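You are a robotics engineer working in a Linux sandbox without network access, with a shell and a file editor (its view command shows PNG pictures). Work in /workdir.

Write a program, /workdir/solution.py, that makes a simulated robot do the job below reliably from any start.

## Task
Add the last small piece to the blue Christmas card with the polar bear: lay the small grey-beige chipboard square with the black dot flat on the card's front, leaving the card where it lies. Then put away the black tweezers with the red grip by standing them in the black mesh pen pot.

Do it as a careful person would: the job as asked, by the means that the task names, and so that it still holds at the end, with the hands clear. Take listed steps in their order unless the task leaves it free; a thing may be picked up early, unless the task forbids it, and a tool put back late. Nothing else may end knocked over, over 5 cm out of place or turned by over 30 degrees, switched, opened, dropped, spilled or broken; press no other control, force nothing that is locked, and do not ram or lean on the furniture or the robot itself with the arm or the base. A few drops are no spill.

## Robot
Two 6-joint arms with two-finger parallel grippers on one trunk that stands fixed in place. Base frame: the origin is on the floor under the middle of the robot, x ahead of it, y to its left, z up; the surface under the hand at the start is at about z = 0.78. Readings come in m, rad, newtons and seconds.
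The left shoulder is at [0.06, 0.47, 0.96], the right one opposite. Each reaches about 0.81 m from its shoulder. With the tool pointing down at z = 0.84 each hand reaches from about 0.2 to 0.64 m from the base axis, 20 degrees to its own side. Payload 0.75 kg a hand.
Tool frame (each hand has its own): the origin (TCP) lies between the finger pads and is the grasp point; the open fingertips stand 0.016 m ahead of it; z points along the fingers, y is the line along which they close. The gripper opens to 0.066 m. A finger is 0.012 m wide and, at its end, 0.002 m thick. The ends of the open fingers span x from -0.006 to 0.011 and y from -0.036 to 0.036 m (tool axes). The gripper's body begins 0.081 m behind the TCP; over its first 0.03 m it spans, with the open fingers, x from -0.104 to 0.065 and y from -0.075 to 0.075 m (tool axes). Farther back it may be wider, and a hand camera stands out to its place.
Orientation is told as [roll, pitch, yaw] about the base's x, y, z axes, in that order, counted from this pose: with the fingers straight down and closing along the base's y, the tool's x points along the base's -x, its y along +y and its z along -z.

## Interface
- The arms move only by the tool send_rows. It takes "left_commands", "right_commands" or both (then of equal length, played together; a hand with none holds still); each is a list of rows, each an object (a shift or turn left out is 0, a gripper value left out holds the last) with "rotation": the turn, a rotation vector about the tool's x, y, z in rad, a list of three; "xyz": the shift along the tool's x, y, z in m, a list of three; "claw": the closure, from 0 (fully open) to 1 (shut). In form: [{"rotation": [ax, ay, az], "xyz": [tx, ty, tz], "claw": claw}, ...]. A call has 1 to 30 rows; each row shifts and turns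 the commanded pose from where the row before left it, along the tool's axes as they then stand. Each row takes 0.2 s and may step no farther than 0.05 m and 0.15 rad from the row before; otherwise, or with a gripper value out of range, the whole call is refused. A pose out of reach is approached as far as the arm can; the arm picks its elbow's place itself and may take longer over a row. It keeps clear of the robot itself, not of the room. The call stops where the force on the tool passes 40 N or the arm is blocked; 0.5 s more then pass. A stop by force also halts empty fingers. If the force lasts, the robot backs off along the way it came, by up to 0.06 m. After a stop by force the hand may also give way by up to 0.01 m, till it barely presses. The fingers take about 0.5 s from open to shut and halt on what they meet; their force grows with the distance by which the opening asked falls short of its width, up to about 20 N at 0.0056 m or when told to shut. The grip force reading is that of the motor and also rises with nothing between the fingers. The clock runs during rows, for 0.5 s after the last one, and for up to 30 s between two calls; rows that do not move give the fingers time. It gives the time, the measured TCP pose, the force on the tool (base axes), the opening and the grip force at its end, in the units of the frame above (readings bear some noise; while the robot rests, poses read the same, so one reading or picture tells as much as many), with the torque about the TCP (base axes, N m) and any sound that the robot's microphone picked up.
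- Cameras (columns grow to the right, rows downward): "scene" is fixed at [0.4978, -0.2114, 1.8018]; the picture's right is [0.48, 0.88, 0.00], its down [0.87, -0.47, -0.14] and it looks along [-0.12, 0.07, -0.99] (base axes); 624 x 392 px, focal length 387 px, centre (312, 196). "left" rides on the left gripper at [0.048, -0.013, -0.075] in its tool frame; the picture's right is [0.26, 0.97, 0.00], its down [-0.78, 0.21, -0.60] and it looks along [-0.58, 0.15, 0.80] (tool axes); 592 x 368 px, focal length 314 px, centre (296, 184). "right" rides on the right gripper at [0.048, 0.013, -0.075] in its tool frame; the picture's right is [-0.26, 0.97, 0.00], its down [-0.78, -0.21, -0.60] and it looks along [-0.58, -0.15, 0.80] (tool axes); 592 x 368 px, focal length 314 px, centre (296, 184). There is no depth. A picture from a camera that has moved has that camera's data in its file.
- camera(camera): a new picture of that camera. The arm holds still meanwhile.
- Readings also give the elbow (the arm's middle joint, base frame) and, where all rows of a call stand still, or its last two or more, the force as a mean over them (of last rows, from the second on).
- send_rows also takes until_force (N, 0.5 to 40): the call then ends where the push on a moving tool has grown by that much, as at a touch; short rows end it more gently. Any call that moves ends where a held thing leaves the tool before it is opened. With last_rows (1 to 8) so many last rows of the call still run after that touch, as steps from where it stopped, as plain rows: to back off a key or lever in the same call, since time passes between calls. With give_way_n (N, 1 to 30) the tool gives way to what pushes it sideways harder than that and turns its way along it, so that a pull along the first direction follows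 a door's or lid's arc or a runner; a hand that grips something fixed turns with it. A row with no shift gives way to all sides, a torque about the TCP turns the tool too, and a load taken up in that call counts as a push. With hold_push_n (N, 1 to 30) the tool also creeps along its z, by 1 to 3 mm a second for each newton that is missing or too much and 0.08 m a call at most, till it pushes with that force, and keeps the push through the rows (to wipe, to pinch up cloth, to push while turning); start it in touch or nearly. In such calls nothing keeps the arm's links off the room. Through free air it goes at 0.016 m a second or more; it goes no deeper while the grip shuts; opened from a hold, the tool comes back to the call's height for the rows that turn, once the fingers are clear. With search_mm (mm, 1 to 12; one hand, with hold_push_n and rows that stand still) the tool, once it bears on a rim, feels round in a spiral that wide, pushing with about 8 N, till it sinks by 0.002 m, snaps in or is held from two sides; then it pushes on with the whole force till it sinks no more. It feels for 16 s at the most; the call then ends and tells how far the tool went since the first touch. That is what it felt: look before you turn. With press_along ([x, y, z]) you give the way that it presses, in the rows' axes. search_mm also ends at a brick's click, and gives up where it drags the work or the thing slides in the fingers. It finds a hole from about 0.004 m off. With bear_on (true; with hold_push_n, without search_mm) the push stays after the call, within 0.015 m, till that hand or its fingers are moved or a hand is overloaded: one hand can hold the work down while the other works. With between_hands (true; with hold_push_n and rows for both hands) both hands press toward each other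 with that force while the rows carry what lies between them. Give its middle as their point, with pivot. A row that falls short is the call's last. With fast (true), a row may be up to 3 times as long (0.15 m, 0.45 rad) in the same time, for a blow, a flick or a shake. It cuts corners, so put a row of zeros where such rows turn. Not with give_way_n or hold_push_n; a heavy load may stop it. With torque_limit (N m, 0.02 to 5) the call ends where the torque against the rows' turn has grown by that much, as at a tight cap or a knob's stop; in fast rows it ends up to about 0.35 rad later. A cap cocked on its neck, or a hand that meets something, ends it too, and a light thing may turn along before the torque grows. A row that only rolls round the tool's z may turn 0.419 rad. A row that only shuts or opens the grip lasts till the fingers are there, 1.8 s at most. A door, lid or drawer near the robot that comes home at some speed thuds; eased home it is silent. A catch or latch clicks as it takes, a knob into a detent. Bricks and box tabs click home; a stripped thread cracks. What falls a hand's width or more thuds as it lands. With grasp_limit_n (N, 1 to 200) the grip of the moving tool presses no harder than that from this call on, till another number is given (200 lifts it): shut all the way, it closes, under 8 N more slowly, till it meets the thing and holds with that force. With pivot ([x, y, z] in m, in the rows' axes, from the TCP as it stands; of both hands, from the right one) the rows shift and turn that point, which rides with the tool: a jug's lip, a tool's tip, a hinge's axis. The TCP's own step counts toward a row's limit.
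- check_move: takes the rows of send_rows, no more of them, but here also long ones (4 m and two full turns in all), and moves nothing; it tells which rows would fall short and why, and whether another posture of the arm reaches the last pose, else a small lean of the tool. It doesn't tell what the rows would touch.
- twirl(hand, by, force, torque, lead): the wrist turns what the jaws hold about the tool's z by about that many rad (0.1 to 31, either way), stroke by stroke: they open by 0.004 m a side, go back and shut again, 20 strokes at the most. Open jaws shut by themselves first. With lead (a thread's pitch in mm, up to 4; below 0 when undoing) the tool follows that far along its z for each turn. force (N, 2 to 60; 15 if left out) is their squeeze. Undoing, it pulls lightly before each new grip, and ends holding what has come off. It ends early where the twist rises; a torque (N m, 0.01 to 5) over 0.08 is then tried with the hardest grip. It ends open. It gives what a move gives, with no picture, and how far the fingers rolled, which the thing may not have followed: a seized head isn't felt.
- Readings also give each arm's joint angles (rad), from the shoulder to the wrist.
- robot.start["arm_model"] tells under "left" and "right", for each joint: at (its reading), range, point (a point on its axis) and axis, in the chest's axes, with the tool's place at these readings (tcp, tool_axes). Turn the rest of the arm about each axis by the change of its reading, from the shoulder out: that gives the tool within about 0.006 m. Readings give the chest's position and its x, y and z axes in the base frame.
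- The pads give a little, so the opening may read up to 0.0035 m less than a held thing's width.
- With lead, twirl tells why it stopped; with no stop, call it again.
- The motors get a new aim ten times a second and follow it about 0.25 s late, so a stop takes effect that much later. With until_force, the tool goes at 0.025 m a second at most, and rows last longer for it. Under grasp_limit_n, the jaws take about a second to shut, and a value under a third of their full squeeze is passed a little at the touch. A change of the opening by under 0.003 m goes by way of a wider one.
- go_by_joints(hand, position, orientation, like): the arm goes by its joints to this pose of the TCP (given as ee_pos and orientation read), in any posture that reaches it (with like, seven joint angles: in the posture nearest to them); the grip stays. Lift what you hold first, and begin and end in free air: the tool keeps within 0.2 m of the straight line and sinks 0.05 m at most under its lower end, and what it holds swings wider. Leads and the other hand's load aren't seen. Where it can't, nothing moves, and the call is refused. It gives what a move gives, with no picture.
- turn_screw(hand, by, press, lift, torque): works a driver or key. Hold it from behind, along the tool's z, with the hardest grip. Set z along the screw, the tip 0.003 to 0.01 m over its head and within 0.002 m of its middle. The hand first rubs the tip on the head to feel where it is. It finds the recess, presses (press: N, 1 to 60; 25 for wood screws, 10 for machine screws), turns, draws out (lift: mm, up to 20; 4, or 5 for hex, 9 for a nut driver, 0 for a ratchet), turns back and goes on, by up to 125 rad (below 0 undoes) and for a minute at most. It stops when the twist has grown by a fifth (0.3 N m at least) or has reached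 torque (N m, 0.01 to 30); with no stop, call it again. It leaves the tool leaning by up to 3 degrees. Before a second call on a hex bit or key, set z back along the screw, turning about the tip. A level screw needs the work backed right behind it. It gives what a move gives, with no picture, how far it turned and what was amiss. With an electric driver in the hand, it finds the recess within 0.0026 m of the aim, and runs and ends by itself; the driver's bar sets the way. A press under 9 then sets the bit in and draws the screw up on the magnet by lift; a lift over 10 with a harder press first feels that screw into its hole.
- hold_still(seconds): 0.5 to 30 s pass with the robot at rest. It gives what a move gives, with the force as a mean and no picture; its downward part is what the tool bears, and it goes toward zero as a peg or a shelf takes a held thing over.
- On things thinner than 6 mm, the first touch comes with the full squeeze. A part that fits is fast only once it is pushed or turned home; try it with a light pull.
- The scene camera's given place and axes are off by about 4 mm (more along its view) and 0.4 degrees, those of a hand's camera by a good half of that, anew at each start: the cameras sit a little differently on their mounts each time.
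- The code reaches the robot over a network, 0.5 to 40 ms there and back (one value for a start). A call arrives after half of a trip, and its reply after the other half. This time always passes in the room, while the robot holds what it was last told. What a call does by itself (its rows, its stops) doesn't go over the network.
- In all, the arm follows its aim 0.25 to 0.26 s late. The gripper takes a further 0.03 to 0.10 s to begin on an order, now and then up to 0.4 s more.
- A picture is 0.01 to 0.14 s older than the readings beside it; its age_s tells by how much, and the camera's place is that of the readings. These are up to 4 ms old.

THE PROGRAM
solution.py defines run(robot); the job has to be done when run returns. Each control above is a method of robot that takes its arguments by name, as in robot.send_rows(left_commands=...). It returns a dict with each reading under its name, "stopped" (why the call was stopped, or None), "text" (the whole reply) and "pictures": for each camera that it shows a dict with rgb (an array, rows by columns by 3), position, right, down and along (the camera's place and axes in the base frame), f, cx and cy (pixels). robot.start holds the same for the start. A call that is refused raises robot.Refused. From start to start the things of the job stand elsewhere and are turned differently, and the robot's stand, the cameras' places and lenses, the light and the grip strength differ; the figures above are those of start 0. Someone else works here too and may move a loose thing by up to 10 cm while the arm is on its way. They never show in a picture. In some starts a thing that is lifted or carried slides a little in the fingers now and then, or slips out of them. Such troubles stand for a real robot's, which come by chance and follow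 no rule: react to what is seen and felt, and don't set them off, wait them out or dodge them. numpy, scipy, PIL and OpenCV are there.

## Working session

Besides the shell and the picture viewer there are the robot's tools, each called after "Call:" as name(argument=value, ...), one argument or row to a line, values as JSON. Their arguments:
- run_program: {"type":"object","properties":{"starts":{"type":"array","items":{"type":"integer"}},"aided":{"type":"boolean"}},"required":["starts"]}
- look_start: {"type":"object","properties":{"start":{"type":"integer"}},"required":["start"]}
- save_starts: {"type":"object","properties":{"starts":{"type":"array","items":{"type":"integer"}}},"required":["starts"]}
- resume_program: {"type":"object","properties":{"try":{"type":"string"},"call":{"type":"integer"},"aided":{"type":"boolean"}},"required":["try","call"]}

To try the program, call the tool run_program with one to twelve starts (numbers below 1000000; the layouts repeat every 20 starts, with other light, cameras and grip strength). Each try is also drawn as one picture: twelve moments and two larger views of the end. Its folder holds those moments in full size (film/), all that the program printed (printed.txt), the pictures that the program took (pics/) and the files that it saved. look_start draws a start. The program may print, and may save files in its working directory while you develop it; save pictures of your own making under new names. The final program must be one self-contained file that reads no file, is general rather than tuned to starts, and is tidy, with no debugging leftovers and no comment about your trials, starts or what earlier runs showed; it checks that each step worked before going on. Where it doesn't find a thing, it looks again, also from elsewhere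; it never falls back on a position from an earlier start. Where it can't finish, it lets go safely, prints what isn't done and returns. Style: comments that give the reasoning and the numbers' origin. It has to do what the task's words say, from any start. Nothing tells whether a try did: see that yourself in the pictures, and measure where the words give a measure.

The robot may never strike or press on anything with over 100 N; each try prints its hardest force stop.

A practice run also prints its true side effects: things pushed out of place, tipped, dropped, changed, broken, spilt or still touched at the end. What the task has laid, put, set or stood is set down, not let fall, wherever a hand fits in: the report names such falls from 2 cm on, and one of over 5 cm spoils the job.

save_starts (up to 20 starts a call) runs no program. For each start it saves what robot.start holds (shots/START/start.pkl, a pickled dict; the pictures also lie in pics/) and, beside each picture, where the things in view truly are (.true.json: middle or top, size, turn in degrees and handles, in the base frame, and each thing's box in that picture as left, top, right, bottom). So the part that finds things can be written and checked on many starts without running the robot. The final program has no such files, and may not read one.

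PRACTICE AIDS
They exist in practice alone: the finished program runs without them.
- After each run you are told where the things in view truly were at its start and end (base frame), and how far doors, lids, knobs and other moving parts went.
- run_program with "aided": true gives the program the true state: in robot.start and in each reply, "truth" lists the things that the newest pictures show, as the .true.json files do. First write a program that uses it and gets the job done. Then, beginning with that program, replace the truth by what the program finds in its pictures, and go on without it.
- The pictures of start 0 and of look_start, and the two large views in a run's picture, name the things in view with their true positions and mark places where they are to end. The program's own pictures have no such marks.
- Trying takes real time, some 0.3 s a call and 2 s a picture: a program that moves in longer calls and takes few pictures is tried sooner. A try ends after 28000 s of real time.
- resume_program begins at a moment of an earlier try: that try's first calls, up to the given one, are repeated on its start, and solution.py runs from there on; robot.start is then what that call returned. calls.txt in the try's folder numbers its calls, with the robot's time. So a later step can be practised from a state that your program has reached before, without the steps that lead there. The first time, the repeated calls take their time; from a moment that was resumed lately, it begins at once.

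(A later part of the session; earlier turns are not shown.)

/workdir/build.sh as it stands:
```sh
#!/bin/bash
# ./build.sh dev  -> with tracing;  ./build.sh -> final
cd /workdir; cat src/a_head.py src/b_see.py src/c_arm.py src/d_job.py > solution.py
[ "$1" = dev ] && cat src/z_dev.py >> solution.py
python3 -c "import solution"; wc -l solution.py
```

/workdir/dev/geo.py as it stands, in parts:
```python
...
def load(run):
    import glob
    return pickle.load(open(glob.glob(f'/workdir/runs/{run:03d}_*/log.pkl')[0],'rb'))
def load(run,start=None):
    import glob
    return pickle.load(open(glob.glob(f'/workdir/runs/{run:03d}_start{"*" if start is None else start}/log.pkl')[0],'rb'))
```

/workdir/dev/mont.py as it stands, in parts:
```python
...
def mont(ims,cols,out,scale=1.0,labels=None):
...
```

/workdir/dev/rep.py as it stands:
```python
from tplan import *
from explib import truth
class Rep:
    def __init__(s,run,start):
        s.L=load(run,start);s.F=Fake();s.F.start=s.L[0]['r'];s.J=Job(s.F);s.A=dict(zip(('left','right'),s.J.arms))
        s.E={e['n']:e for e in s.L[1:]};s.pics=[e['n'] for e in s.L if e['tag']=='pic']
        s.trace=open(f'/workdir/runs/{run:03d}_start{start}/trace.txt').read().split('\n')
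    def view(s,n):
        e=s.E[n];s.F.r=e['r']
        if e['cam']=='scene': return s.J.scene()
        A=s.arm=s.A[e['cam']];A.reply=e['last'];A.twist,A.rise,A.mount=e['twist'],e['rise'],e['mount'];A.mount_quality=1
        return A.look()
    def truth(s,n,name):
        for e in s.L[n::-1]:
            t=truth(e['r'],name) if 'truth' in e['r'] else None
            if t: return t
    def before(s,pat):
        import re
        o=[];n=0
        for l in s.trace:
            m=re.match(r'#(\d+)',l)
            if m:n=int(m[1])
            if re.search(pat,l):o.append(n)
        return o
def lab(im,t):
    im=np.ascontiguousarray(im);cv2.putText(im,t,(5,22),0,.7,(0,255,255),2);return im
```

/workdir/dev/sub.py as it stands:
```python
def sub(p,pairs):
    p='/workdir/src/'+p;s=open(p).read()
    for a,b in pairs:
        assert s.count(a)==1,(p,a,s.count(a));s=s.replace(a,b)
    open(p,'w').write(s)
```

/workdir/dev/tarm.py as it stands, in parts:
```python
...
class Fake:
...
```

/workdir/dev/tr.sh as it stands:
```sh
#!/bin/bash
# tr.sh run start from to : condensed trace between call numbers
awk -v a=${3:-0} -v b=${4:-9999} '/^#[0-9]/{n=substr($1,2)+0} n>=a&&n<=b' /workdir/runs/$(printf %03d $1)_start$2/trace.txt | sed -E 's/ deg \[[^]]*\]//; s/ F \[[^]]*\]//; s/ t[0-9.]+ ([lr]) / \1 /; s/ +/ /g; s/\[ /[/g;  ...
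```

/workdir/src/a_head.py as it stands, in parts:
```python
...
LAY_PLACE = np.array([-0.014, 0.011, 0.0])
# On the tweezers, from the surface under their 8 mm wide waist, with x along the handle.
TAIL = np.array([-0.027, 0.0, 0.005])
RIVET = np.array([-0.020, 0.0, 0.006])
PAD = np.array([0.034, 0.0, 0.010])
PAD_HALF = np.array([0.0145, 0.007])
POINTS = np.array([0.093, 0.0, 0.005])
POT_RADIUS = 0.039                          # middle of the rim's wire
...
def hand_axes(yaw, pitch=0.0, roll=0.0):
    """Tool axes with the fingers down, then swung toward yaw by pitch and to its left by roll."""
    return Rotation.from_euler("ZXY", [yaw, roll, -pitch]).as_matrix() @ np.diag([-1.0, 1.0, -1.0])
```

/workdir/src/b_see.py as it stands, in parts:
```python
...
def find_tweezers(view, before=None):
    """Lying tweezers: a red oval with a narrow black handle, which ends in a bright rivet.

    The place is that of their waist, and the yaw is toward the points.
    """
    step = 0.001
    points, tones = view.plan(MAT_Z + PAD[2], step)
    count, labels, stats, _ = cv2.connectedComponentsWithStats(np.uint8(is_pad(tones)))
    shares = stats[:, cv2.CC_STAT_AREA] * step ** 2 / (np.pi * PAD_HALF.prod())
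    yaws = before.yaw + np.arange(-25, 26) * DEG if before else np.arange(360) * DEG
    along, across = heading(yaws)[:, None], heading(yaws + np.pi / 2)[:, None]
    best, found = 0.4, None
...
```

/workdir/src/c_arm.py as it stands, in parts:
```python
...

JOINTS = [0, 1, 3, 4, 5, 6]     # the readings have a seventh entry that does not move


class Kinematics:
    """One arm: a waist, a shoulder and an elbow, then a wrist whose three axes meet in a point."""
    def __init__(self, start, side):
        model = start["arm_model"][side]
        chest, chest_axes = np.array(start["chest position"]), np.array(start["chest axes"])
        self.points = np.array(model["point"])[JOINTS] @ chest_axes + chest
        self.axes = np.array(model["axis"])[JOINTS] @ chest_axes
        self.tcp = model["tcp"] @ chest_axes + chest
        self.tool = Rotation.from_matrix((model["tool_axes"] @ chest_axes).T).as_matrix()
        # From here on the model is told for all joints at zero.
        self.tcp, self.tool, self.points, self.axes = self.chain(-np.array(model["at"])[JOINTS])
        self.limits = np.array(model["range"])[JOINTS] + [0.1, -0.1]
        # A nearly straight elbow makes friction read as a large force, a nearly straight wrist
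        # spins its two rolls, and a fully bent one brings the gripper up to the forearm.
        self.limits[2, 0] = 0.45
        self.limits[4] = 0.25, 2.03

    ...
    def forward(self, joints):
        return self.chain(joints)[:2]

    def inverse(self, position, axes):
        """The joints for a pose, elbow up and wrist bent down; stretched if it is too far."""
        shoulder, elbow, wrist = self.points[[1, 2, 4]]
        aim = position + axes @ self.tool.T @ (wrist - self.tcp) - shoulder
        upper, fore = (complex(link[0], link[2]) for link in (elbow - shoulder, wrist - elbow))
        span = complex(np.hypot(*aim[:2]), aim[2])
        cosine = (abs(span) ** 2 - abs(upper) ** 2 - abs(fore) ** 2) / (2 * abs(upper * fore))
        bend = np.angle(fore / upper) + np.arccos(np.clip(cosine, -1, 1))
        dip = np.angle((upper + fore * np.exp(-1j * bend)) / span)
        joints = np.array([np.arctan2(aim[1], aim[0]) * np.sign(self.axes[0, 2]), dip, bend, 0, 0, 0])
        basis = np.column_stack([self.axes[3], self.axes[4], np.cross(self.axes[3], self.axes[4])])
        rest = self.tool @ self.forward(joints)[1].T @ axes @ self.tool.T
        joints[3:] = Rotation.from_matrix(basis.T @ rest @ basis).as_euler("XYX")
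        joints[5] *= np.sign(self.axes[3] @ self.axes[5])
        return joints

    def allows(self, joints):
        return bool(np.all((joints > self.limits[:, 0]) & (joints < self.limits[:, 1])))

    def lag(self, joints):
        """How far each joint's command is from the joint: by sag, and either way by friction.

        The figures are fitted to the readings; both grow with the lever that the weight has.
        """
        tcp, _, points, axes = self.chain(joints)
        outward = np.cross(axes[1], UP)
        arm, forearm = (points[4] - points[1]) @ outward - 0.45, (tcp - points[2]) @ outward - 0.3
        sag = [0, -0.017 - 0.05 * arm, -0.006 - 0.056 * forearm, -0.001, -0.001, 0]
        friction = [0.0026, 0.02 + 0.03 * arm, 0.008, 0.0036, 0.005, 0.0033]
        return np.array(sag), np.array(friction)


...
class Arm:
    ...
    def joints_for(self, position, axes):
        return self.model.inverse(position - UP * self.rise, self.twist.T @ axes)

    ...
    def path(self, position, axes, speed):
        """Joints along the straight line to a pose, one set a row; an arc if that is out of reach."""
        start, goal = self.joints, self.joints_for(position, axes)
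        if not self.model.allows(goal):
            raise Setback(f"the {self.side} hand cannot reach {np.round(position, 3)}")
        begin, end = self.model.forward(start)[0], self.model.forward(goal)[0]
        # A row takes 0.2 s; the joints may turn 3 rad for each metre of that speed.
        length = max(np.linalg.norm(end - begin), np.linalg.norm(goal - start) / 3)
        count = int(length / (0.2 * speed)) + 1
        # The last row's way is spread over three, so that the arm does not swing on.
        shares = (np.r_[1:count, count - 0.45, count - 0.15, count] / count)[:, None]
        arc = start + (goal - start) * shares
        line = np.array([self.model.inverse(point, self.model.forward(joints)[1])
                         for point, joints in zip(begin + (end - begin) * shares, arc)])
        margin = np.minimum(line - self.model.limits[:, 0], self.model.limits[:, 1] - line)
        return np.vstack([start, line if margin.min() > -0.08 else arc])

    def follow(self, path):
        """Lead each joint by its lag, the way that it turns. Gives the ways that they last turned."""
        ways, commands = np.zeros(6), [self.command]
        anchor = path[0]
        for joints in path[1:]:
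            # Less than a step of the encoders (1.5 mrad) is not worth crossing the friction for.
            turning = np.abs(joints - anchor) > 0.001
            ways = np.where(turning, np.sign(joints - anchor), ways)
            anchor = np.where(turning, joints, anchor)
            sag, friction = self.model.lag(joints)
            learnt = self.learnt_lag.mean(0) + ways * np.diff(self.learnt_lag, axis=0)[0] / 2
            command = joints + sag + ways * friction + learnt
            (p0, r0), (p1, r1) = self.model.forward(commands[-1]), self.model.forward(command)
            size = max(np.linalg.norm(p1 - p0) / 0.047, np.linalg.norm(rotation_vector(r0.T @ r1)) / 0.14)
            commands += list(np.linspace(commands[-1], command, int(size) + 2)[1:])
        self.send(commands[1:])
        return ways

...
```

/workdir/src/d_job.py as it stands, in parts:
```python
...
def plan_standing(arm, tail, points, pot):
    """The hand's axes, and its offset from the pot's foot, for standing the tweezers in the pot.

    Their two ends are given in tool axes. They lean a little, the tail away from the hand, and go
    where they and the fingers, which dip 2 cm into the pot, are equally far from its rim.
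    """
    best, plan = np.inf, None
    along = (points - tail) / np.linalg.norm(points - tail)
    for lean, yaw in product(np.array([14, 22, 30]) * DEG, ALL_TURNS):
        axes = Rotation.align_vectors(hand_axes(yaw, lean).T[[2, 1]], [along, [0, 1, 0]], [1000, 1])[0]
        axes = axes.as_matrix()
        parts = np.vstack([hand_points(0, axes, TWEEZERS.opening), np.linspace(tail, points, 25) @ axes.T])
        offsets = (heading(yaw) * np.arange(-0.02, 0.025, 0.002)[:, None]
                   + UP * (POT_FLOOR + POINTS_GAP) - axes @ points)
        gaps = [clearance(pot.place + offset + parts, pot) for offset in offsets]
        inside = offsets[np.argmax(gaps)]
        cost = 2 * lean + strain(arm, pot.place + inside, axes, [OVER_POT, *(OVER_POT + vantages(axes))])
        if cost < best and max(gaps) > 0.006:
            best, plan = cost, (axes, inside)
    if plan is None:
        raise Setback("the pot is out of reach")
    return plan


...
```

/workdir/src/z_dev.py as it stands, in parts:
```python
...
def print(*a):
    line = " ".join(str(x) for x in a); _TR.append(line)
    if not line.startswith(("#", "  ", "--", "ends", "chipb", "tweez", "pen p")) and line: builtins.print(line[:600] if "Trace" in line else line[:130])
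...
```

```bash
cd /workdir && python3 - <<'E'
import sys;sys.path.insert(0,'dev')
from sub import sub
sub('a_head.py',[
('''# On the tweezers, from the surface under their 8 mm wide waist, with x along the handle.
TAIL = np.array([-0.027, 0.0, 0.005])
RIVET = np.array([-0.020, 0.0, 0.006])
PAD = np.array([0.034, 0.0, 0.010])''','''# On the tweezers, with x toward the points, from the surface under the spot to grip: where the
# handle widens into the red pad, and so is too broad to roll over between the fingers.
TAIL = np.array([-0.042, 0.0, 0.005])
RIVET = np.array([-0.035, 0.0, 0.006])
PAD = np.array([0.019, 0.0, 0.010])'''),
('POINTS = np.array([0.093, 0.0, 0.005])','POINTS = np.array([0.078, 0.0, 0.005])'),
('''    return Rotation.from_euler("ZXY", [yaw, roll, -pitch]).as_matrix() @ np.diag([-1.0, 1.0, -1.0])
''','''    return Rotation.from_euler("ZXY", [yaw, roll, -pitch]).as_matrix() @ np.diag([-1.0, 1.0, -1.0])


def hand_yaw(axes):
    return np.arctan2(-axes[0, 1], axes[1, 1])
''')])
sub('b_see.py',[("The place is that of their waist, and the yaw is toward the points.","The place is that of the spot to grip, and the yaw is toward the points.")])
sub('c_arm.py',[
('''JOINTS = [0, 1, 3, 4, 5, 6]     # the readings have a seventh entry that does not move
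''','''JOINTS = [0, 1, 3, 4, 5, 6]     # the readings have a seventh entry that does not move
SHOULDER, ELBOW = 1, 2
'''),
('''        self.limits = np.array(model["range"])[JOINTS] + [0.1, -0.1]
''','''        self.limits = np.array(model["range"])[JOINTS] + [0.03, -0.03]
'''),
("self.limits[2, 0] = 0.45","self.limits[ELBOW, 0] = 0.52"),
('''        joints = np.array([np.arctan2(aim[1], aim[0]) * np.sign(self.axes[0, 2]), dip, bend, 0, 0, 0])
        basis''','''        return self.with_wrist([np.arctan2(aim[1], aim[0]) * np.sign(self.axes[0, 2]), dip, bend], axes)

    def with_wrist(self, joints, axes):
        """The first three of these joints, and the wrist's three that give the tool these axes."""
        joints = np.r_[joints[:3], 0, 0, 0]
        basis'''),
('''    def lag(self, joints):''','''    def in_turns(self, path):
        """The path, with shoulder and elbow taking turns where the arm is stretched.

        When they turn against each other their friction reads as up to 24 N over the sine of the
        arm's bend, which nears the 40 N of a force stop from an elbow angle of 0.95 down. The joint
        that raises the hand goes first. A repeated row is a pause that lets the two slacken.
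        """
        stretched = np.flatnonzero(path[:, ELBOW] < 0.95)
        if len(stretched) == 0:
            return path
        first, last = max(stretched[0] - 1, 0), stretched[-1] + 1
        part = path[first:last + 1]
        done = np.r_[0, np.cumsum(np.linalg.norm(np.diff(part, axis=0), axis=1) + 1e-9)]
        change = part[-1] - part[0]
        legs = part[0] + change * done[:, None] / done[-1]
        axes = [self.forward(joints)[1] for joints in part]
        if change[SHOULDER] * change[ELBOW] < 0:
            lowering = np.arange(6) == (SHOULDER if change[SHOULDER] > 0 else ELBOW)
            legs = np.vstack([np.where(lowering, part[0], legs), np.where(lowering, legs, legs[-1])])
            axes += axes[-1:] * len(part)
        return np.vstack([path[:first + 1], *map(self.with_wrist, legs, axes), path[last + 1:]])

    def lag(self, joints):'''),
('''        margin = np.minimum(line - self.model.limits[:, 0], self.model.limits[:, 1] - line)
        return np.vstack([start, line if margin.min() > -0.08 else arc])
''','''        return self.model.in_turns(np.vstack([start, line if self.model.allows(line) else arc]))
'''),
('''        for joints in path[1:]:
''','''        for before, joints in zip(path, path[1:]):
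            if np.allclose(joints, before, rtol=0, atol=1e-6):
                ways[[SHOULDER, ELBOW]] = 0
'''),
])
E
./build.sh dev; cd dev; python3 tplan.py; python3 - <<'E'
from tplan import *
F=Fake();F.start=pickle.load(open(f'/workdir/shots/0/start.pkl','rb'));M=Kinematics(F.start,'right')
q=np.array([.3,1.0,.8,.5,1.2,.9]);print(np.abs(M.with_wrist(q,M.forward(q)[1])-q).max(), np.abs(M.inverse(*M.forward(q))-q).max())
E
```

```text
1242 solution.py
0 r 0 el 0.94 1.59 0 0.1 | r (73, 38, -12) [1.05 0.85] 0.1 (-60, -38, 0) [0.2 0.4 1.8 0.7 1.2 0.9] [-2.  3. 10.] 11 0.2
1 l 0 el 1.51 0.88 0 0.1 | r (73, 38, -12) [1.05 0.85] 0.1 (-60, -38, 0) [0.2 0.3 2.  0.7 1.2 0.8] [-2.  3. 10.] 11 0.2
2 l 0 el 1.60 0.83 0 0.1 | r (73, 38, -12) [1.05 0.85] 0.1 (-60, -38, 0) [-0.   0.3  2.   0.6  1.3  0.7] [-2.  3. 10.] 11 0.1
3 r 10 el 0.72 1.51 0 0.1 | r (73, 38, -12) [1.05 0.85] 0.1 (-45, -38, 0) [0.3 0.3 2.  0.6 1.3 0.7] [-3.  3. 10.] 11 0.2
4 l 0 el 1.65 1.05 0 0.1 | r (73, 38, -12) [1.05 0.85] 0.1 (-60, -38, 0) [0.1 0.4 1.8 0.6 1.3 0.9] [-2.  3. 10.] 11 0.2
5 l 20 el 2.10 0.96 0 0.1 | r (73, 38, -12) [1.05 0.85] 0.1 (120, -38, 0) [ 0.8  0.5  1.6 -0.7  1.3 -1. ] [ 2. -3. 10.] 11 0.2
6 l 10 el 2.01 1.03 0 0.1 | r (73, 38, -12) [1.05 0.85] 0.1 (-75, -38, 0) [-0.1  0.4  1.8  0.7  1.3  0.9] [-1.  4. 10.] 11 0.2
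7 l 20 el 1.80 0.81 0 0.1 | r (65, 38, -10) [1.1  0.73] 0.1 (-45, -38, 0) [0.3 0.3 2.  0.6 1.2 0.8] [-3.  3. 10.] 11 0.2
8 r 28 el 0.76 1.99 0 0.1 | r (73, 38, -12) [1.05 0.85] 0.1 (120, -38, 0) [ 0.7  0.4  1.8 -0.7  1.2 -1.1] [ 2. -3. 10.] 11 0.2
9 l 0 el 1.88 0.98 0 0.1 | r (73, 38, -12) [1.05 0.85] 0.1 (120, -38, 0) [ 1.   0.4  1.9 -0.6  1.3 -0.8] [ 2. -3. 10.] 11 0.2
10 l 0 el 1.95 1.29 0 0.1 | r (65, 38, -10) [1.1  0.73] 0.1 (105, -38, 0) [ 0.6  0.4  1.8 -0.7  1.2 -0.9] [ 1. -4. 10.] 11 0.2
11 l 0 el 1.81 1.21 0 0.1 | r (73, 38, -12) [1.05 0.86] 0.1 (120, -38, 0) [ 0.9  0.4  1.8 -0.6  1.3 -0.9] [ 2. -3. 10.] 11 0.2
12 l 0 el 1.83 0.95 0 0.1 | r (73, 38, -12) [1.05 0.85] 0.1 (105, -38, 0) [ 0.6  0.3  2.  -0.7  1.2 -0.9] [ 1. -4. 10.] 11 0.2
13 l 0 el 1.75 1.18 0 0.1 | r (73, 38, -12) [1.05 0.85] 0.1 (-60, -38, 0) [0.2 0.4 1.9 0.7 1.2 0.9] [-2.  3. 10.] 11 0.2
14 l 0 el 1.78 0.84 0 0.1 | r (73, 38, -12) [1.05 0.85] 0.1 (105, -38, 0) [ 0.6  0.2  2.1 -0.7  1.2 -0.8] [ 1. -4. 10.] 11 0.2
15 l 0 el 1.57 0.81 0 0.1 | r (73, 38, -12) [1.05 0.85] 0.1 (-45, -38, 0) [0.2 0.3 2.1 0.6 1.3 0.7] [-3.  3. 10.] 11 0.2
16 l 0 el 1.78 1.02 0 0.1 | r (65, 38, -10) [1.11 0.73] 0.1 (105, -38, 0) [ 0.6  0.4  1.9 -0.7  1.2 -0.9] [ 1. -4. 10.] 11 0.2
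17 l 20 el 1.95 0.81 0 0.1 | r (73, 38, -12) [1.05 0.85] 0.1 (-60, -38, 0) [0.2 0.3 2.  0.7 1.2 0.9] [-2.  3. 10.] 11 0.2
18 l 10 el 1.86 0.97 0 0.1 | r (73, 38, -12) [1.04 0.85] 0.1 (90, -38, 0) [ 0.5  0.3  2.  -0.6  1.3 -0.7] [-0. -4. 10.] 11 0.2
19 l 10 el 1.86 0.73 0 0.1 | r (73, 38, -12) [1.05 0.85] 0.1 (120, -38, 0) [ 0.8  0.5  1.6 -0.7  1.3 -1. ] [ 2. -3. 10.] 11 0.2
3.622593905228122e-05 0.0002850346120191194
```

```bash
cd /workdir && python3 - <<'E'
import sys;sys.path.insert(0,'dev')
from sub import sub
sub('c_arm.py',[("            if np.allclose(joints, before, rtol=0, atol=1e-6):\n","            if not (joints - before)[[SHOULDER, ELBOW]].any():\n")])
sub('d_job.py',[("""        if cost < best and max(gaps) > 0.006:""","""        cost += 0.1 * np.linalg.norm(arm.joints_for(pot.place + inside, axes) - arm.joints)
        if cost < best and max(gaps) > 0.006:""")])
E
./build.sh dev
```

```text
1243 solution.py
```

Call:
run_program(
  starts=[3,7,5,0],
  aided=true,
)

```text
start 3: the program ran to its end; ended at 388 s after 246 calls; force stops 0; side effects: none; picture: runs/009_start3/film.png
truly, at the start (base frame, m): chipboard square middle [0.383, 0.049, 0.781], turned -1.0 degrees; tweezers middle [0.688, -0.189, 0.791], turned -99.0 degrees; pen pot middle [0.321, -0.287, 0.829], turned -111.0 degrees; card front middle [0.388, -0.069, 0.782], turned to -0.0 degrees (shut 0.0, open 172.0); ribbon bow middle [0.419, -0.066, 0.786], turned to -0.0 degrees (shut -4.0, open 60.0); ribbon bow middle [0.446, -0.051, 0.783], turned to -4.5 degrees (shut -9.0, open 60.0); wax pick middle [0.587, 0.013, 0.79], turned 99.0 degrees
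truly, at the end (base frame, m): chipboard square middle [0.375, -0.083, 0.785], turned -84.0 degrees; tweezers middle [0.674, -0.153, 0.794], turned -113.0 degrees; pen pot middle [0.321, -0.287, 0.829], turned -111.0 degrees; card offcut middle [0.525, 0.594, 0.784], turned -95.0 degrees; card offcut middle [0.525, 0.618, 0.784], turned -91.0 degrees; scrap tray middle [0.525, 0.63, 0.792], turned -90.0 degrees; card offcut middle [0.525, 0.642, 0.784], turned -87.0 degrees; card offcut middle [0.525, 0.666, 0.784], turned -83.0 degrees
truly, parts that move: card front turns from 0 (shut) to 172 (open) degrees: -0 at the start, -0 to -0 on the way, -0 at the end; ribbon bow turns from -4 (shut) to 60 (open) degrees: -0 at the start, -0 to 0.1 on the way, 0.1 at the end; ribbon bow turns from -9 (shut) to 60 (open) degrees: -4.5 at the start, -4.5 to -4.4 on the way, -4.5 at the end; tweezer grip turns from 0 (shut) to 4 (open) degrees: -0 at the start, -0 to 0.3 on the way, -0 at the end; sequin box lid turns from 0 (shut) to 150 (open) degrees: -0 at the start, -0 to -0 on the way, -0 at the end; ribbon bow turns from -9 (shut) to 60 (open) degrees: -4.5 at the start, -4.5 to -4.5 on the way, -4.5 at the end; ribbon bow turns from -4 (shut) to 60 (open) degrees: 0.1 at the start, 0.1 to 0.1 on the way, 0.1 at the end
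Setback: the fingers are 1 mm apart and do not hold the tweezers
Setback: the hand does not see the pot
Setback: the hand does not see the pot
Setback: the fingers are 1 mm apart and do not hold the tweezers
Setback: the hand does not see the tweezers at the same place as before
Setback: the hand does not see the tweezers at the same place as before
Setback: the hand does not see the tweezers at the same place as before
Setback: the hand does not see the tweezers at the same place as before
Not done: the tweezers are not seen in the pot. The square is on the card.

start 7: the program ran to its end; ended at 202 s after 119 calls; force stops 0; side effects: chipboard square was let fall 4 cm into its place; picture: runs/009_start7/film.png
truly, at the start (base frame, m): chipboard square middle [0.41, 0.149, 0.781], turned -99.0 degrees; tweezers middle [0.688, -0.139, 0.791], turned -99.0 degrees; pen pot middle [0.324, -0.271, 0.829], turned -122.0 degrees; ribbon bow middle [0.355, -0.04, 0.783], turned to -4.5 degrees (shut -9.0, open 60.0); ribbon bow middle [0.385, -0.04, 0.786], turned to -0.0 degrees (shut -4.0, open 60.0); card front middle [0.413, -0.053, 0.782], turned to -0.0 degrees (shut 0.0, open 172.0); wax pick middle [0.587, 0.063, 0.79], turned 99.0 degrees; pointed paper snowflake middle [0.608, -0.28, 0.786], turned -82.0 degrees
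truly, at the end (base frame, m): chipboard square middle [0.433, -0.05, 0.785], turned -111.0 degrees; tweezers middle [0.318, -0.283, 0.831], turned -17.0 degrees; pen pot middle [0.319, -0.273, 0.829], turned -121.0 degrees; tweezer grip middle [0.323, -0.279, 0.837], turned to -0.0 degrees (shut 0.0, open 4.0); card offcut middle [0.525, 0.644, 0.784], turned -95.0 degrees; card offcut middle [0.525, 0.668, 0.784], turned -91.0 degrees; scrap tray middle [0.525, 0.68, 0.792], turned -90.0 degrees; card offcut middle [0.525, 0.692, 0.784], turned -87.0 degrees
truly, parts that move: ribbon bow turns from -9 (shut) to 60 (open) degrees: -4.5 at the start, -4.5 to -3.4 on the way, -3.4 at the end; ribbon bow turns from -4 (shut) to 60 (open) degrees: -0 at the start, -3.3 to -0 on the way, -3.3 at the end; card front turns from 0 (shut) to 172 (open) degrees: -0 at the start, -0 to -0 on the way, -0 at the end; tweezer grip turns from 0 (shut) to 4 (open) degrees: -0 at the start, -0 to 0.4 on the way, -0 at the end; sequin box lid turns from 0 (shut) to 150 (open) degrees: -0 at the start, -0 to -0 on the way, -0 at the end; ribbon bow turns from -4 (shut) to 60 (open) degrees: -3.3 at the start, -3.3 to -3.3 on the way, -3.3 at the end; ribbon bow turns from -9 (shut) to 60 (open) degrees: -4.7 at the start, -4.7 to -3.7 on the way, -3.7 at the end; ribbon bow turns from -4 (shut) to 60 (open) degrees: -3.3 at the start, -3.3 to -3.3 on the way, -3.3 at the end
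Setback: stopped in row 26 (left hand): the held thing left the tool; the commanded pose is now the measured one

start 5: the program ran to its end; ended at 322 s after 183 calls; force stops 0; side effects: sequin box was pushed out of place; picture: runs/009_start5/film.png
truly, at the start (base frame, m): chipboard square middle [0.388, 0.221, 0.781], turned 165.0 degrees; tweezers middle [0.688, -0.189, 0.791], turned -99.0 degrees; pen pot middle [0.441, -0.239, 0.829], turned -70.0 degrees; ribbon bow middle [0.347, -0.086, 0.783], turned to -4.5 degrees (shut -9.0, open 60.0); ribbon bow middle [0.372, -0.069, 0.786], turned to -0.0 degrees (shut -4.0, open 60.0); card front middle [0.402, -0.063, 0.782], turned to -0.0 degrees (shut 0.0, open 172.0); wax pick middle [0.587, 0.013, 0.79], turned 99.0 degrees; feathery paper snowflake middle [0.637, -0.182, 0.786], turned -72.0 degrees; pick cap middle [0.641, -0.229, 0.791], turned 69.0 degrees; pointed paper snowflake middle [0.608, -0.33, 0.786], turned -82.0 degrees
truly, at the end (base frame, m): chipboard square middle [0.414, -0.056, 0.785], turned 100.0 degrees; tweezers middle [0.433, -0.245, 0.83], turned -64.0 degrees; pen pot middle [0.434, -0.241, 0.829], turned -67.0 degrees; filming light switch middle [0.45, 0.531, 1.257], slid to -0.0 (shut 0.0, open 0.01); tweezer grip middle [0.439, -0.245, 0.837], turned to -0.0 degrees (shut 0.0, open 4.0)
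truly, parts that move: ribbon bow turns from -9 (shut) to 60 (open) degrees: -4.5 at the start, -4.5 to -3.9 on the way, -4.5 at the end; ribbon bow turns from -4 (shut) to 60 (open) degrees: -0 at the start, -3.6 to -0 on the way, -3.4 at the end; card front turns from 0 (shut) to 172 (open) degrees: -0 at the start, -0 to -0 on the way, -0 at the end; filming light switch slides from 0 (shut) to 10 (open) mm: -0 at the start, -0 to -0 on the way, -0 at the end; tweezer grip turns from 0 (shut) to 4 (open) degrees: -0 at the start, -0 to 0.2 on the way, -0 at the end; sequin box lid turns from 0 (shut) to 150 (open) degrees: -0 at the start, -0 to -0 on the way, -0 at the end; ribbon bow turns from -4 (shut) to 60 (open) degrees: -3.4 at the start, -3.4 to -3.4 on the way, -3.4 at the end
Setback: stopped in row 10 (right hand): the held thing left the tool; the commanded pose is now the measured one
Setback: stopped in row 5 (right hand): the held thing left the tool; the commanded pose is now the measured one
Setback: the fingers are 0 mm apart and do not hold the tweezers
Setback: the fingers are 0 mm apart and do not hold the tweezers

start 0: the program ran to its end; ended at 330 s after 208 calls; force stops 0; side effects: none; picture: runs/009_start0/film.png
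truly, at the start (base frame, m): chipboard square middle [0.379, -0.01, 0.781], turned 29.0 degrees; tweezers middle [0.688, -0.189, 0.791], turned -99.0 degrees; pen pot middle [0.4, -0.276, 0.829], turned -44.0 degrees; card front middle [0.374, -0.136, 0.782], turned to -0.0 degrees (shut 0.0, open 172.0); ribbon bow middle [0.371, -0.167, 0.786], turned to -0.0 degrees (shut -4.0, open 60.0); ribbon bow middle [0.379, -0.196, 0.783], turned to -4.5 degrees (shut -9.0, open 60.0); wax pick middle [0.587, 0.013, 0.79], turned 99.0 degrees
truly, at the end (base frame, m): chipboard square middle [0.366, -0.125, 0.785], turned 86.0 degrees; tweezers middle [0.685, -0.18, 0.794], turned -116.0 degrees; pen pot middle [0.4, -0.276, 0.829], turned -44.0 degrees; card offcut middle [0.525, 0.594, 0.784], turned -95.0 degrees; card offcut middle [0.525, 0.618, 0.784], turned -91.0 degrees; scrap tray middle [0.525, 0.63, 0.792], turned -90.0 degrees; card offcut middle [0.525, 0.642, 0.784], turned -87.0 degrees; card offcut middle [0.525, 0.666, 0.784], turned -83.0 degrees
truly, parts that move: card front turns from 0 (shut) to 172 (open) degrees: -0 at the start, -0 to -0 on the way, -0 at the end; ribbon bow turns from -4 (shut) to 60 (open) degrees: -0 at the start, -0 to 0.1 on the way, 0.1 at the end; ribbon bow turns from -9 (shut) to 60 (open) degrees: -4.5 at the start, -4.5 to -4.5 on the way, -4.5 at the end; tweezer grip turns from 0 (shut) to 4 (open) degrees: -0 at the start, -0 to 1.3 on the way, -0 at the end; sequin box lid turns from 0 (shut) to 150 (open) degrees: -0 at the start, -0 to -0 on the way, -0 at the end; ribbon bow turns from -9 (shut) to 60 (open) degrees: -4.7 at the start, -4.7 to -4.7 on the way, -4.7 at the end; ribbon bow turns from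 -9 (shut) to 60 (open) degrees: -4.5 at the start, -4.5 to -4.2 on the way, -4.2 at the end; ribbon bow turns from -4 (shut) to 60 (open) degrees: -3.9 at the start, -3.9 to -3.9 on the way, -3.9 at the end
Setback: the left arm fell short
Setback: stopped in row 15 (right hand): the held thing left the tool; the commanded pose is now the measured one
Setback: the fingers are 1 mm apart and do not hold the tweezers
Setback: the hand does not see the tweezers at the same place as before
Setback: the hand does not see the tweezers at the same place as before
Setback: the hand does not see the tweezers at the same place as before
Setback: the hand does not see the tweezers at the same place as before
Setback: the hand does not see the tweezers at the same place as before
Setback: the hand does not see the tweezers at the same place as before
Setback: the hand does not see the tweezers at the same place as before
Not done: the tweezers are not seen in the pot. The square is on the card.
```

```bash
cd /workdir && grep -n "Setback" runs/009_start{3,5,0}/trace.txt | cut -c1-90; n=$(grep -n "find_tweezers" runs/009_start3/trace.txt | head -1 | cut -d: -f1); dev/tr.sh 9 3 | sed -n "$n,+72p"
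```

```text
runs/009_start3/trace.txt:69:Setback: the fingers are 1 mm apart and do not hold the tweez
runs/009_start3/trace.txt:129:Setback: the hand does not see the pot
runs/009_start3/trace.txt:205:Setback: the hand does not see the pot
runs/009_start3/trace.txt:246:Setback: the fingers are 1 mm apart and do not hold the twee
runs/009_start3/trace.txt:270:Setback: the hand does not see the tweezers at the same plac
runs/009_start3/trace.txt:287:Setback: the hand does not see the tweezers at the same plac
runs/009_start3/trace.txt:304:Setback: the hand does not see the tweezers at the same plac
runs/009_start3/trace.txt:321:Setback: the hand does not see the tweezers at the same plac
runs/009_start5/trace.txt:72:Setback: stopped in row 10 (right hand): the held thing left 
runs/009_start5/trace.txt:108:Setback: stopped in row 5 (right hand): the held thing left 
runs/009_start5/trace.txt:145:Setback: the fingers are 0 mm apart and do not hold the twee
runs/009_start5/trace.txt:176:Setback: the fingers are 0 mm apart and do not hold the twee
runs/009_start0/trace.txt:12:Setback: the left arm fell short
runs/009_start0/trace.txt:46:Setback: stopped in row 15 (right hand): the held thing left 
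runs/009_start0/trace.txt:135:Setback: the fingers are 1 mm apart and do not hold the twee
runs/009_start0/trace.txt:159:Setback: the hand does not see the tweezers at the same plac
runs/009_start0/trace.txt:176:Setback: the hand does not see the tweezers at the same plac
runs/009_start0/trace.txt:193:Setback: the hand does not see the tweezers at the same plac
runs/009_start0/trace.txt:210:Setback: the hand does not see the tweezers at the same plac
runs/009_start0/trace.txt:227:Setback: the hand does not see the tweezers at the same plac
runs/009_start0/trace.txt:244:Setback: the hand does not see the tweezers at the same plac
runs/009_start0/trace.txt:261:Setback: the hand does not see the tweezers at the same plac
 find_tweezers [684.7 -210.2 786. ] y77.0
#36(1) r mv [.602 -.343 0.93 ] err [1.1 -1.2 1.8] w66.0/0.0 
#37(1) r mv [.625 -.310 .884 ] err [0.6 -0.6 -0.7] w66.0/0.1 
#38(1) r look w66.0/0.1 
 find_tweezers [693.3 -202.2 786. ] y73.6
#39(1) r mv [.656 -.262 .850] err [0.1 -0.3 -0.2] w66.0/0.0 
#40(1) r look w66.0/0.0 
 find_tweezers [690.4 -202.9 786. ] y73.6
#40(0) r level twist [-1. 1.1 1.7] rise -1.7 w66.0/0.0 
 find_tweezers [685.2 -205.8 786. ] y75.7
#41(1) r open w25.7/0.1 
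#42(1) r mv [.680 -.207 0.82 ] err [1.3 0.2 1.1] w25.7/0.2 
#43(1) r look w25.7/0.2 
 find_tweezers [683.9 -206.1 786. ] y71.7
#45(2) r mv [.679 -.208 0.82 ] err [-0.9 1.6 0.8] w25.7/0.1 
#46(1) r look w25.7/0.1 
 find_tweezers [683.8 -206.6 786. ] y70.7
#47(1) r mv [.679 -.208 0.82 ] err [0.1 -0.2 -0.6] w25.7/0.0 
#48(1) r look w25.7/0.0 
 find_tweezers [684.2 -206.4 786. ] y71.7
#50(2) r touch_down to [.679 -.208 .808 ] err [2.6 0.4 1.6] w25.7/0.0 
#51(1) r look w25.7/0.0 
 find_tweezers [684.6 -207.8 786. ] y75.1
#52(1) r open w0.8/15.3 tweezers[.693, -.177, .794] y-107.0 t79
#53(1) r open w0.8/15.1 
#53(2) r grip w0.8/15.1 
Setback: the fingers are 1 mm apart and do not hold the tweezers
#54(1) r open w0.8/15.5 
#54(1) r grip w0.8/15.5 
#55(1) r open w19.8/0.1 tweezers[.688, -.176, .794] y-108.0 t49
#56(1) r mv [.684 -.207 .812] err [0.2 0. -1.1] w19.8/0.1 tweezers[.688, -.176, .794] y-109.0 t53
#57(1) r open w31.9/0.2 tweezers[.685, -.175, .794] y-110.0 t44
#58(1) r mv [.684 -.207 .838] err [-0.5 0.2 -1.6] w31.9/0.0 tweezers[.679, -.172, 0.79] y-105.0 t0
#59(1) r mv [.636 -.269 0.93 ] err [-0.2 0.9 2. ] w31.9/0.1 
#60(1) r mv [.250 -.520 1.1 ] err [-1.4 0.8 -1.2] w31.9/0.0 
#61(1) r open w65.8/0.1 
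 find_pot [326. -282. 780.] y0.0
 find_tweezers [673.5 -192.9 786. ] y71.0
#63(1) r mv [.581 -.317 0.93 ] err [-0.4 0.3 0.9] w65.8/0.1 
#64(1) r mv [.606 -.287 .884] err [-0. 0.6 1.9] w65.8/0.0 
#65(1) r look w65.8/0.0 
 find_tweezers [683. -186. 786.] y67.5
#66(1) r mv [.642 -.243 .850] err [0.1 -0.4 -0.4] w65.8/0.1 
#67(1) r look w65.8/0.1 
 find_tweezers [680.2 -186.3 786. ] y67.6
#67(0) r level twist [0.3 1.9 1.1] rise -2.8 w65.8/0.1 
 find_tweezers [674.1 -189.2 786. ] y68.7
#68(1) r open w26.8/0.1 
#71(3) r mv [.669 -.190 .819] err [-0.2 -0.4 -1.1] w26.3/0.0 
#72(1) r look w26.3/0.0 
 find_tweezers [672. -190.3 786. ] y64.7
#75(3) r touch_down to [.667 -.191 .807] err [1.4 0.8 -1.4] w26.1/0.0 
#76(1) r look w26.1/0.0 
 find_tweezers [675.7 -189.7 786. ] y67.7
#77(1) r open w12.7/9.6 tweezers[.679, -.172, .791] y-106.0 t3
#78(1) r open w12.7/9.7 
#78(2) r grip w12.7/9.7 
-- gripped
#79(1) r look w12.7/9.7 
#80(1) r mv [.602 -.266 0.93 ] err [-0.5 0.4 -0.9] w12.7/10.2 tweezers[.611, -.247, .912] y-106.0 t3
-- lifted
#81(1) r look w12.7/10.2 
#82(1) r mv [.301 -.245 .986] err [-1.7 -0.8 0. ] w12.5/10.2 tweezers[.306, -.259, .963] y-24.0 t75
#83(1) r look w12.5/10.2 
 find_pot [320. -278. 780.] y0.0
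#84(1) r mv [.320 -.285 .986] err [-1. 0.8 -0.9] w12.5/10.5 tweezers[.325, -.297, .963] y-24.0 t75
#85(1) r look w12.5/10.5 
 find_pot [350. -342. 780.] y0.0
#86(1) r mv [.278 -.211 1.0965] err [-1.3 -0.9 -1.6] w12.5/10.2 tweezers[.282, -.225, 1.072] y-24.0 t75
#87(1) r look w12.5/10.2 
 find_pot [320. -276. 780.] y0.0
#88(1) r mv [.320 -.283 .986] err [-0.3 -0.2 -0.3] w12.5/10.0 tweezers[.326, -.296, .963] y-24.0 t75
#89(1) r look w12.5/10.0 
```

```bash
cd /workdir && for s in 3 5 0 7; do echo == $s; dev/tr.sh 9 $s | awk '/find_tweezers/{f=1} f' | grep -E -A4 "touch_down" | grep -E "touch_down|open w" | cut -c1-130; done; cd dev; python3 - <<'E'
from rep import *
ims=[];labs=[]
for s in (3,5,0,7):
    R=Rep(9,s)
    for n in R.before(r' r grip '):
        k=[p for p in R.pics if p<n][-1]
        if n-k>3 or R.E[k]['last']['right_width']>.04 or R.E[k]['last']['right_width']<.02: continue
        im=R.E[k]['r']['pictures']['right']['rgb'][20:200,190:420,::-1];im=(255*(im/255.)**.6).astype('uint8')
        ims.append(np.ascontiguousarray(im));labs.append(f"s{s} #{k} w{R.E[n]['r']['right_width']*1e3:.0f}")
mont(ims,4,'/tmp/a.png',1.4,labs)
E
```

```text
== 3
#50(2) r touch_down to [.679 -.208 .808 ] err [2.6 0.4 1.6] w25.7/0.0 
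#52(1) r open w0.8/15.3 tweezers[.693, -.177, .794] y-107.0 t79
#53(1) r open w0.8/15.1 
#75(3) r touch_down to [.667 -.191 .807] err [1.4 0.8 -1.4] w26.1/0.0 
#77(1) r open w12.7/9.6 tweezers[.679, -.172, .791] y-106.0 t3
#78(1) r open w12.7/9.7 
#105(2) r touch_down to [.669 -.191 .809] err [2. 0.6 2.6] w12.3/9.7 tweezers[.682, -.171, .794] y-105.0 t5
#107(1) r open w21.5/0.0 tweezers[.681, -.169, 0.79] y-105.0 t0
#125(3) r touch_down to [.669 -.189 .807] err [1.7 -0.6 -1.8] w25.7/0.0 
#133(2) r touch_down to [.671 -.186 .807] err [-0.1 0.6 0.2] w25.7/0.0 
#135(1) r open w13.3/9.4 tweezers[.681, -.169, .791] y-106.0 t1
#136(1) r open w13.3/9.8 
#162(2) r touch_down to [.671 -.185 .809] err [0.5 0.8 0.8] w13.1/10.0 tweezers[.682, -.168, .791] y-106.0 t1
#164(1) r open w22.1/0.0 tweezers[.681, -.167, 0.79] y-106.0 t0
#186(3) r touch_down to [.669 -.187 .807] err [1.2 0.6 -1.4] w26.3/0.1 
#188(1) r open w0.6/16.8 tweezers[.685, -.158, .794] y-114.0 t84
#189(1) r open w0.6/16.6 tweezers[.685, -.158, .794] y-114.0 t83
== 5
#45(2) r touch_down to [.686 -.208 .808] err [1.4 -0.8 2.1] w26.0/0.1 
#47(1) r open w13.5/10.1 tweezers[.692, -.189, .791] y-101.0 t3
#48(1) r open w13.5/9.4 
#78(2) r touch_down to [.696 -.306 .809] err [-0.2 -0.3 0.4] w32.3/0.5 
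#80(1) r open w5.3/14.3 tweezers[.716, -0.31, .796] y-45.0 t153
#81(1) r open w5.3/13.7 
#111(2) r touch_down to [.708 -.327 .810] err [1.5 1.1 -0.1] w38.5/0.3 tweezers[.701, -.306, .795] y-70.0 t180
#113(1) r open w0.0/29.9 tweezers[.712, -0.29, .795] y-91.0 t107
#114(1) r open w0.0/29.7 tweezers[.712, -0.29, .795] y-91.0 t106
#134(2) r touch_down to [.714 -.302 .810] err [1.9 1.9 3.1] w42.0/0.1 tweezers[.706, -.282, .795] y-72.0 t180
#136(1) r open w0.0/12.0 tweezers[.721, -.266, .794] y-96.0 t90
#137(1) r open w0.0/12.5 
#163(2) r touch_down to [.710 -.280 .808] err [2.9 0.4 1.4] w30.0/0.4 tweezers[.712, -.261, .795] y-99.0 t180
#165(1) r open w13.5/9.6 tweezers[.719, -.261, .795] y-114.0 t179
#166(1) r open w13.5/10.2 
== 0
#96(2) r touch_down to [.686 -.207 .808] err [2.2 1.4 5.4] w25.9/0.1 tweezers[0.69, -.189, .791] y-99.0 t1
#104(4) r touch_down to [.682 -.217 .808] err [2.3 -0.2 -3.2] w25.9/0.4 
#111(2) r touch_down to [.685 -.210 .808] err [0.9 -0.9 0.7] w25.9/0.0 
#113(1) r open w8.6/10.5 tweezers[.698, -.189, .793] y-114.0 t27
#114(1) r open w0.7/16.2 tweezers[.693, -.183, .795] y-106.0 t82
== 7
#84(2) r touch_down to [.682 -.154 .807] err [-1. -0.1 2.1] w27.4/0.8 
#99(2) r touch_down to [.679 -.157 .807] err [0.6 0.3 0.1] w27.5/1.8 
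#101(1) r open w12.6/10.5 tweezers[.688, -.138, .792] y-103.0 t4
#102(1) r open w12.6/11.3 
```

View /tmp/a.png

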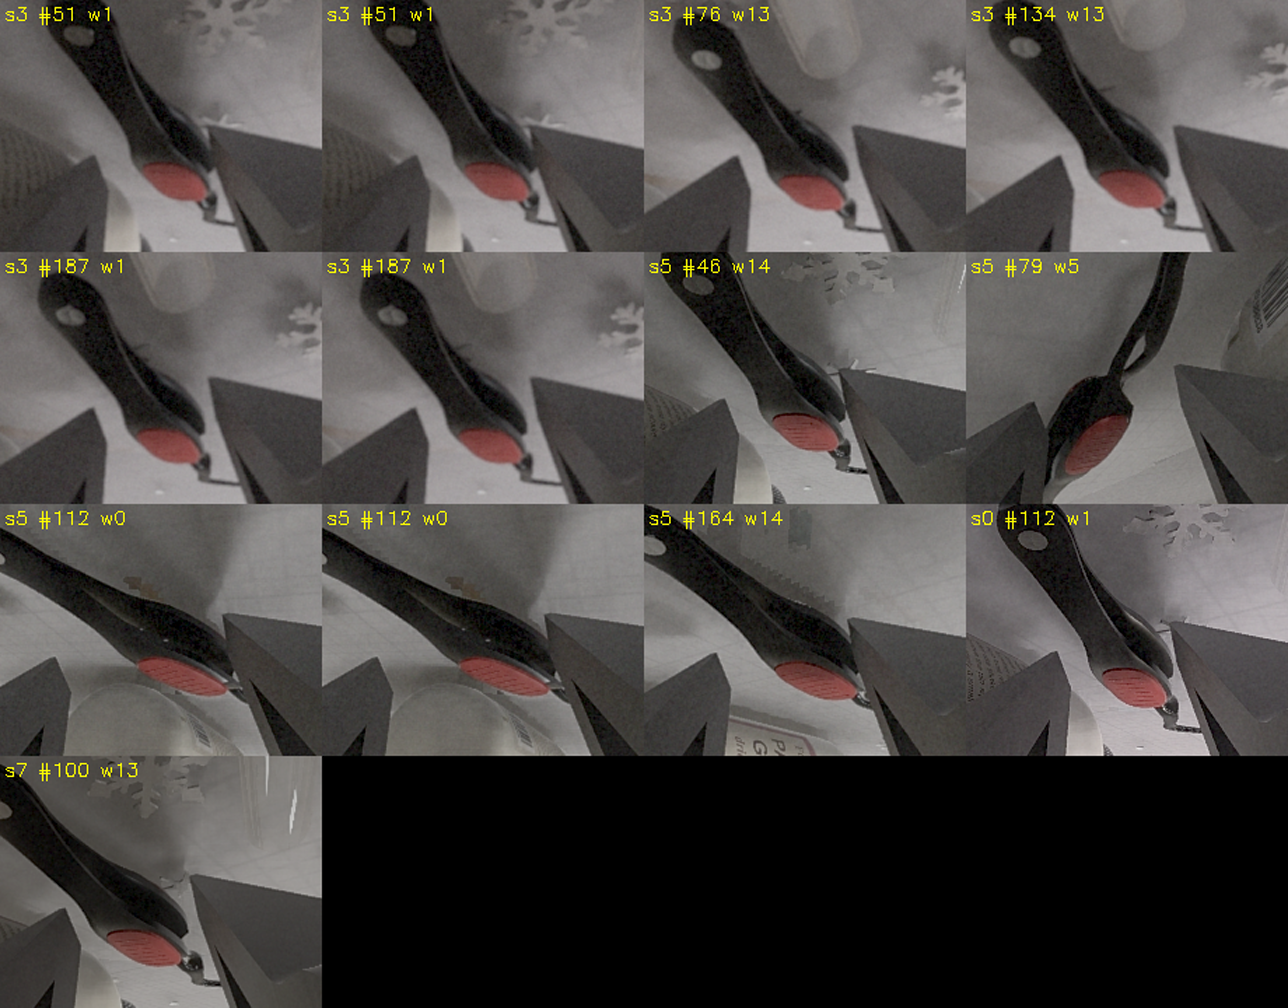

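```bash
cd /workdir && dev/tr.sh 9 0 113 140 | cut -c1-110; cd dev; python3 - <<'E'
from rep import *
ims=[];labs=[]
for s,ks,crop in ((0,(128,131),(0,190,170,420)),(3,(79,200),(0,190,170,420)),(5,(79,),(0,190,170,420)),(3,(85,),(60,250,190,440))):
    R=Rep(9,s)
    for k in ks:
        k=[p for p in R.pics if p>=k and R.E[p]['cam']=='right'][0]
        im=R.E[k]['r']['pictures']['right']['rgb'][crop[0]:crop[1],crop[2]:crop[3],::-1];im=(255*(im/255.)**.5).astype('uint8')
        ims.append(np.ascontiguousarray(im));labs.append(f"s{s} #{k}")
mont(ims,3,'/tmp/a.png',1.8,labs)
E
```

```text
#113(1) r open w8.6/10.5 tweezers[.698, -.189, .793] y-114.0 t27
#114(1) r open w0.7/16.2 tweezers[.693, -.183, .795] y-106.0 t82
#115(1) r open w0.7/16.3 tweezers[.693, -.183, .794] y-106.0 t82
#115(3) r grip w0.7/16.3 
Setback: the fingers are 1 mm apart and do not hold the tweezers
#116(1) r open w0.7/15.8 
#116(1) r grip w0.7/15.8 
#117(1) r open w19.8/0.1 tweezers[.689, -.181, .794] y-114.0 t69
#118(1) r mv [.689 -.211 .815] err [-0.9 0.9 -1.3] w19.8/0.0 tweezers[.689, -.181, .794] y-116.0 t71
#119(1) r open w32.0/0.1 tweezers[.681, -.178, .794] y-108.0 t60
#120(1) r mv [.688 -.211 .838] err [0.8 0.3 0.2] w32.0/0.0 tweezers[.685, -0.18, .794] y-116.0 t90
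#121(1) r mv [.645 -.273 0.93 ] err [0.8 -0.7 3.9] w32.0/0.0 
#122(1) r mv [.249 -0.52 1.0999] err [-2.8 -2.1 -0.1] w32.0/0.0 
#123(1) r open w65.9/0.0 
 find_pot [406. -280. 780.] y0.0
 find_tweezers None
 find_tweezers None
#126(1) l mv [.398 .346 1.0099] err [1.6 -0.2 -1.6] w65.9/0.0 
#127(1) l look w65.9/0.0 
 find_tweezers None
#128(1) l mv [.266 .175 1.0099] err [0. -0.3 -0.1] w65.9/0.1 
#129(1) l look w65.9/0.1 
 find_tweezers [672.8 -184.8 786. ] y72.0
#130(1) l mv [.250 0.52 1.0999] err [-0.6 -0.9 -2.3] w65.9/0.1 
#131(1) r mv [.583 -.311 0.93 ] err [-0.2 -1.4 0.4] w65.9/0.0 
#132(1) r mv [.607 -.280 .884] err [-0.2 -0.3 -0.4] w65.9/0.0 
#133(1) r look w65.9/0.0 
 find_tweezers None
Setback: the hand does not see the tweezers at the same place as before
#134(1) r mv [.583 -.310 0.93 ] err [-0.6 2.4 -2.6] w65.9/0.1 
#135(1) r mv [.249 -0.52 1.0999] err [-1.4 -2. 0.9] w65.9/0.1 
 find_pot [406. -280. 780.] y0.0
 find_tweezers None
 find_tweezers None
#138(1) l mv [.398 .346 1.0099] err [1.9 -0.5 -1. ] w65.9/0.1 
#139(1) l look w65.9/0.1 
 find_tweezers None
#140(1) l mv [.266 .175 1.0099] err [1.3 -0.6 2.2] w65.9/0.0 
```

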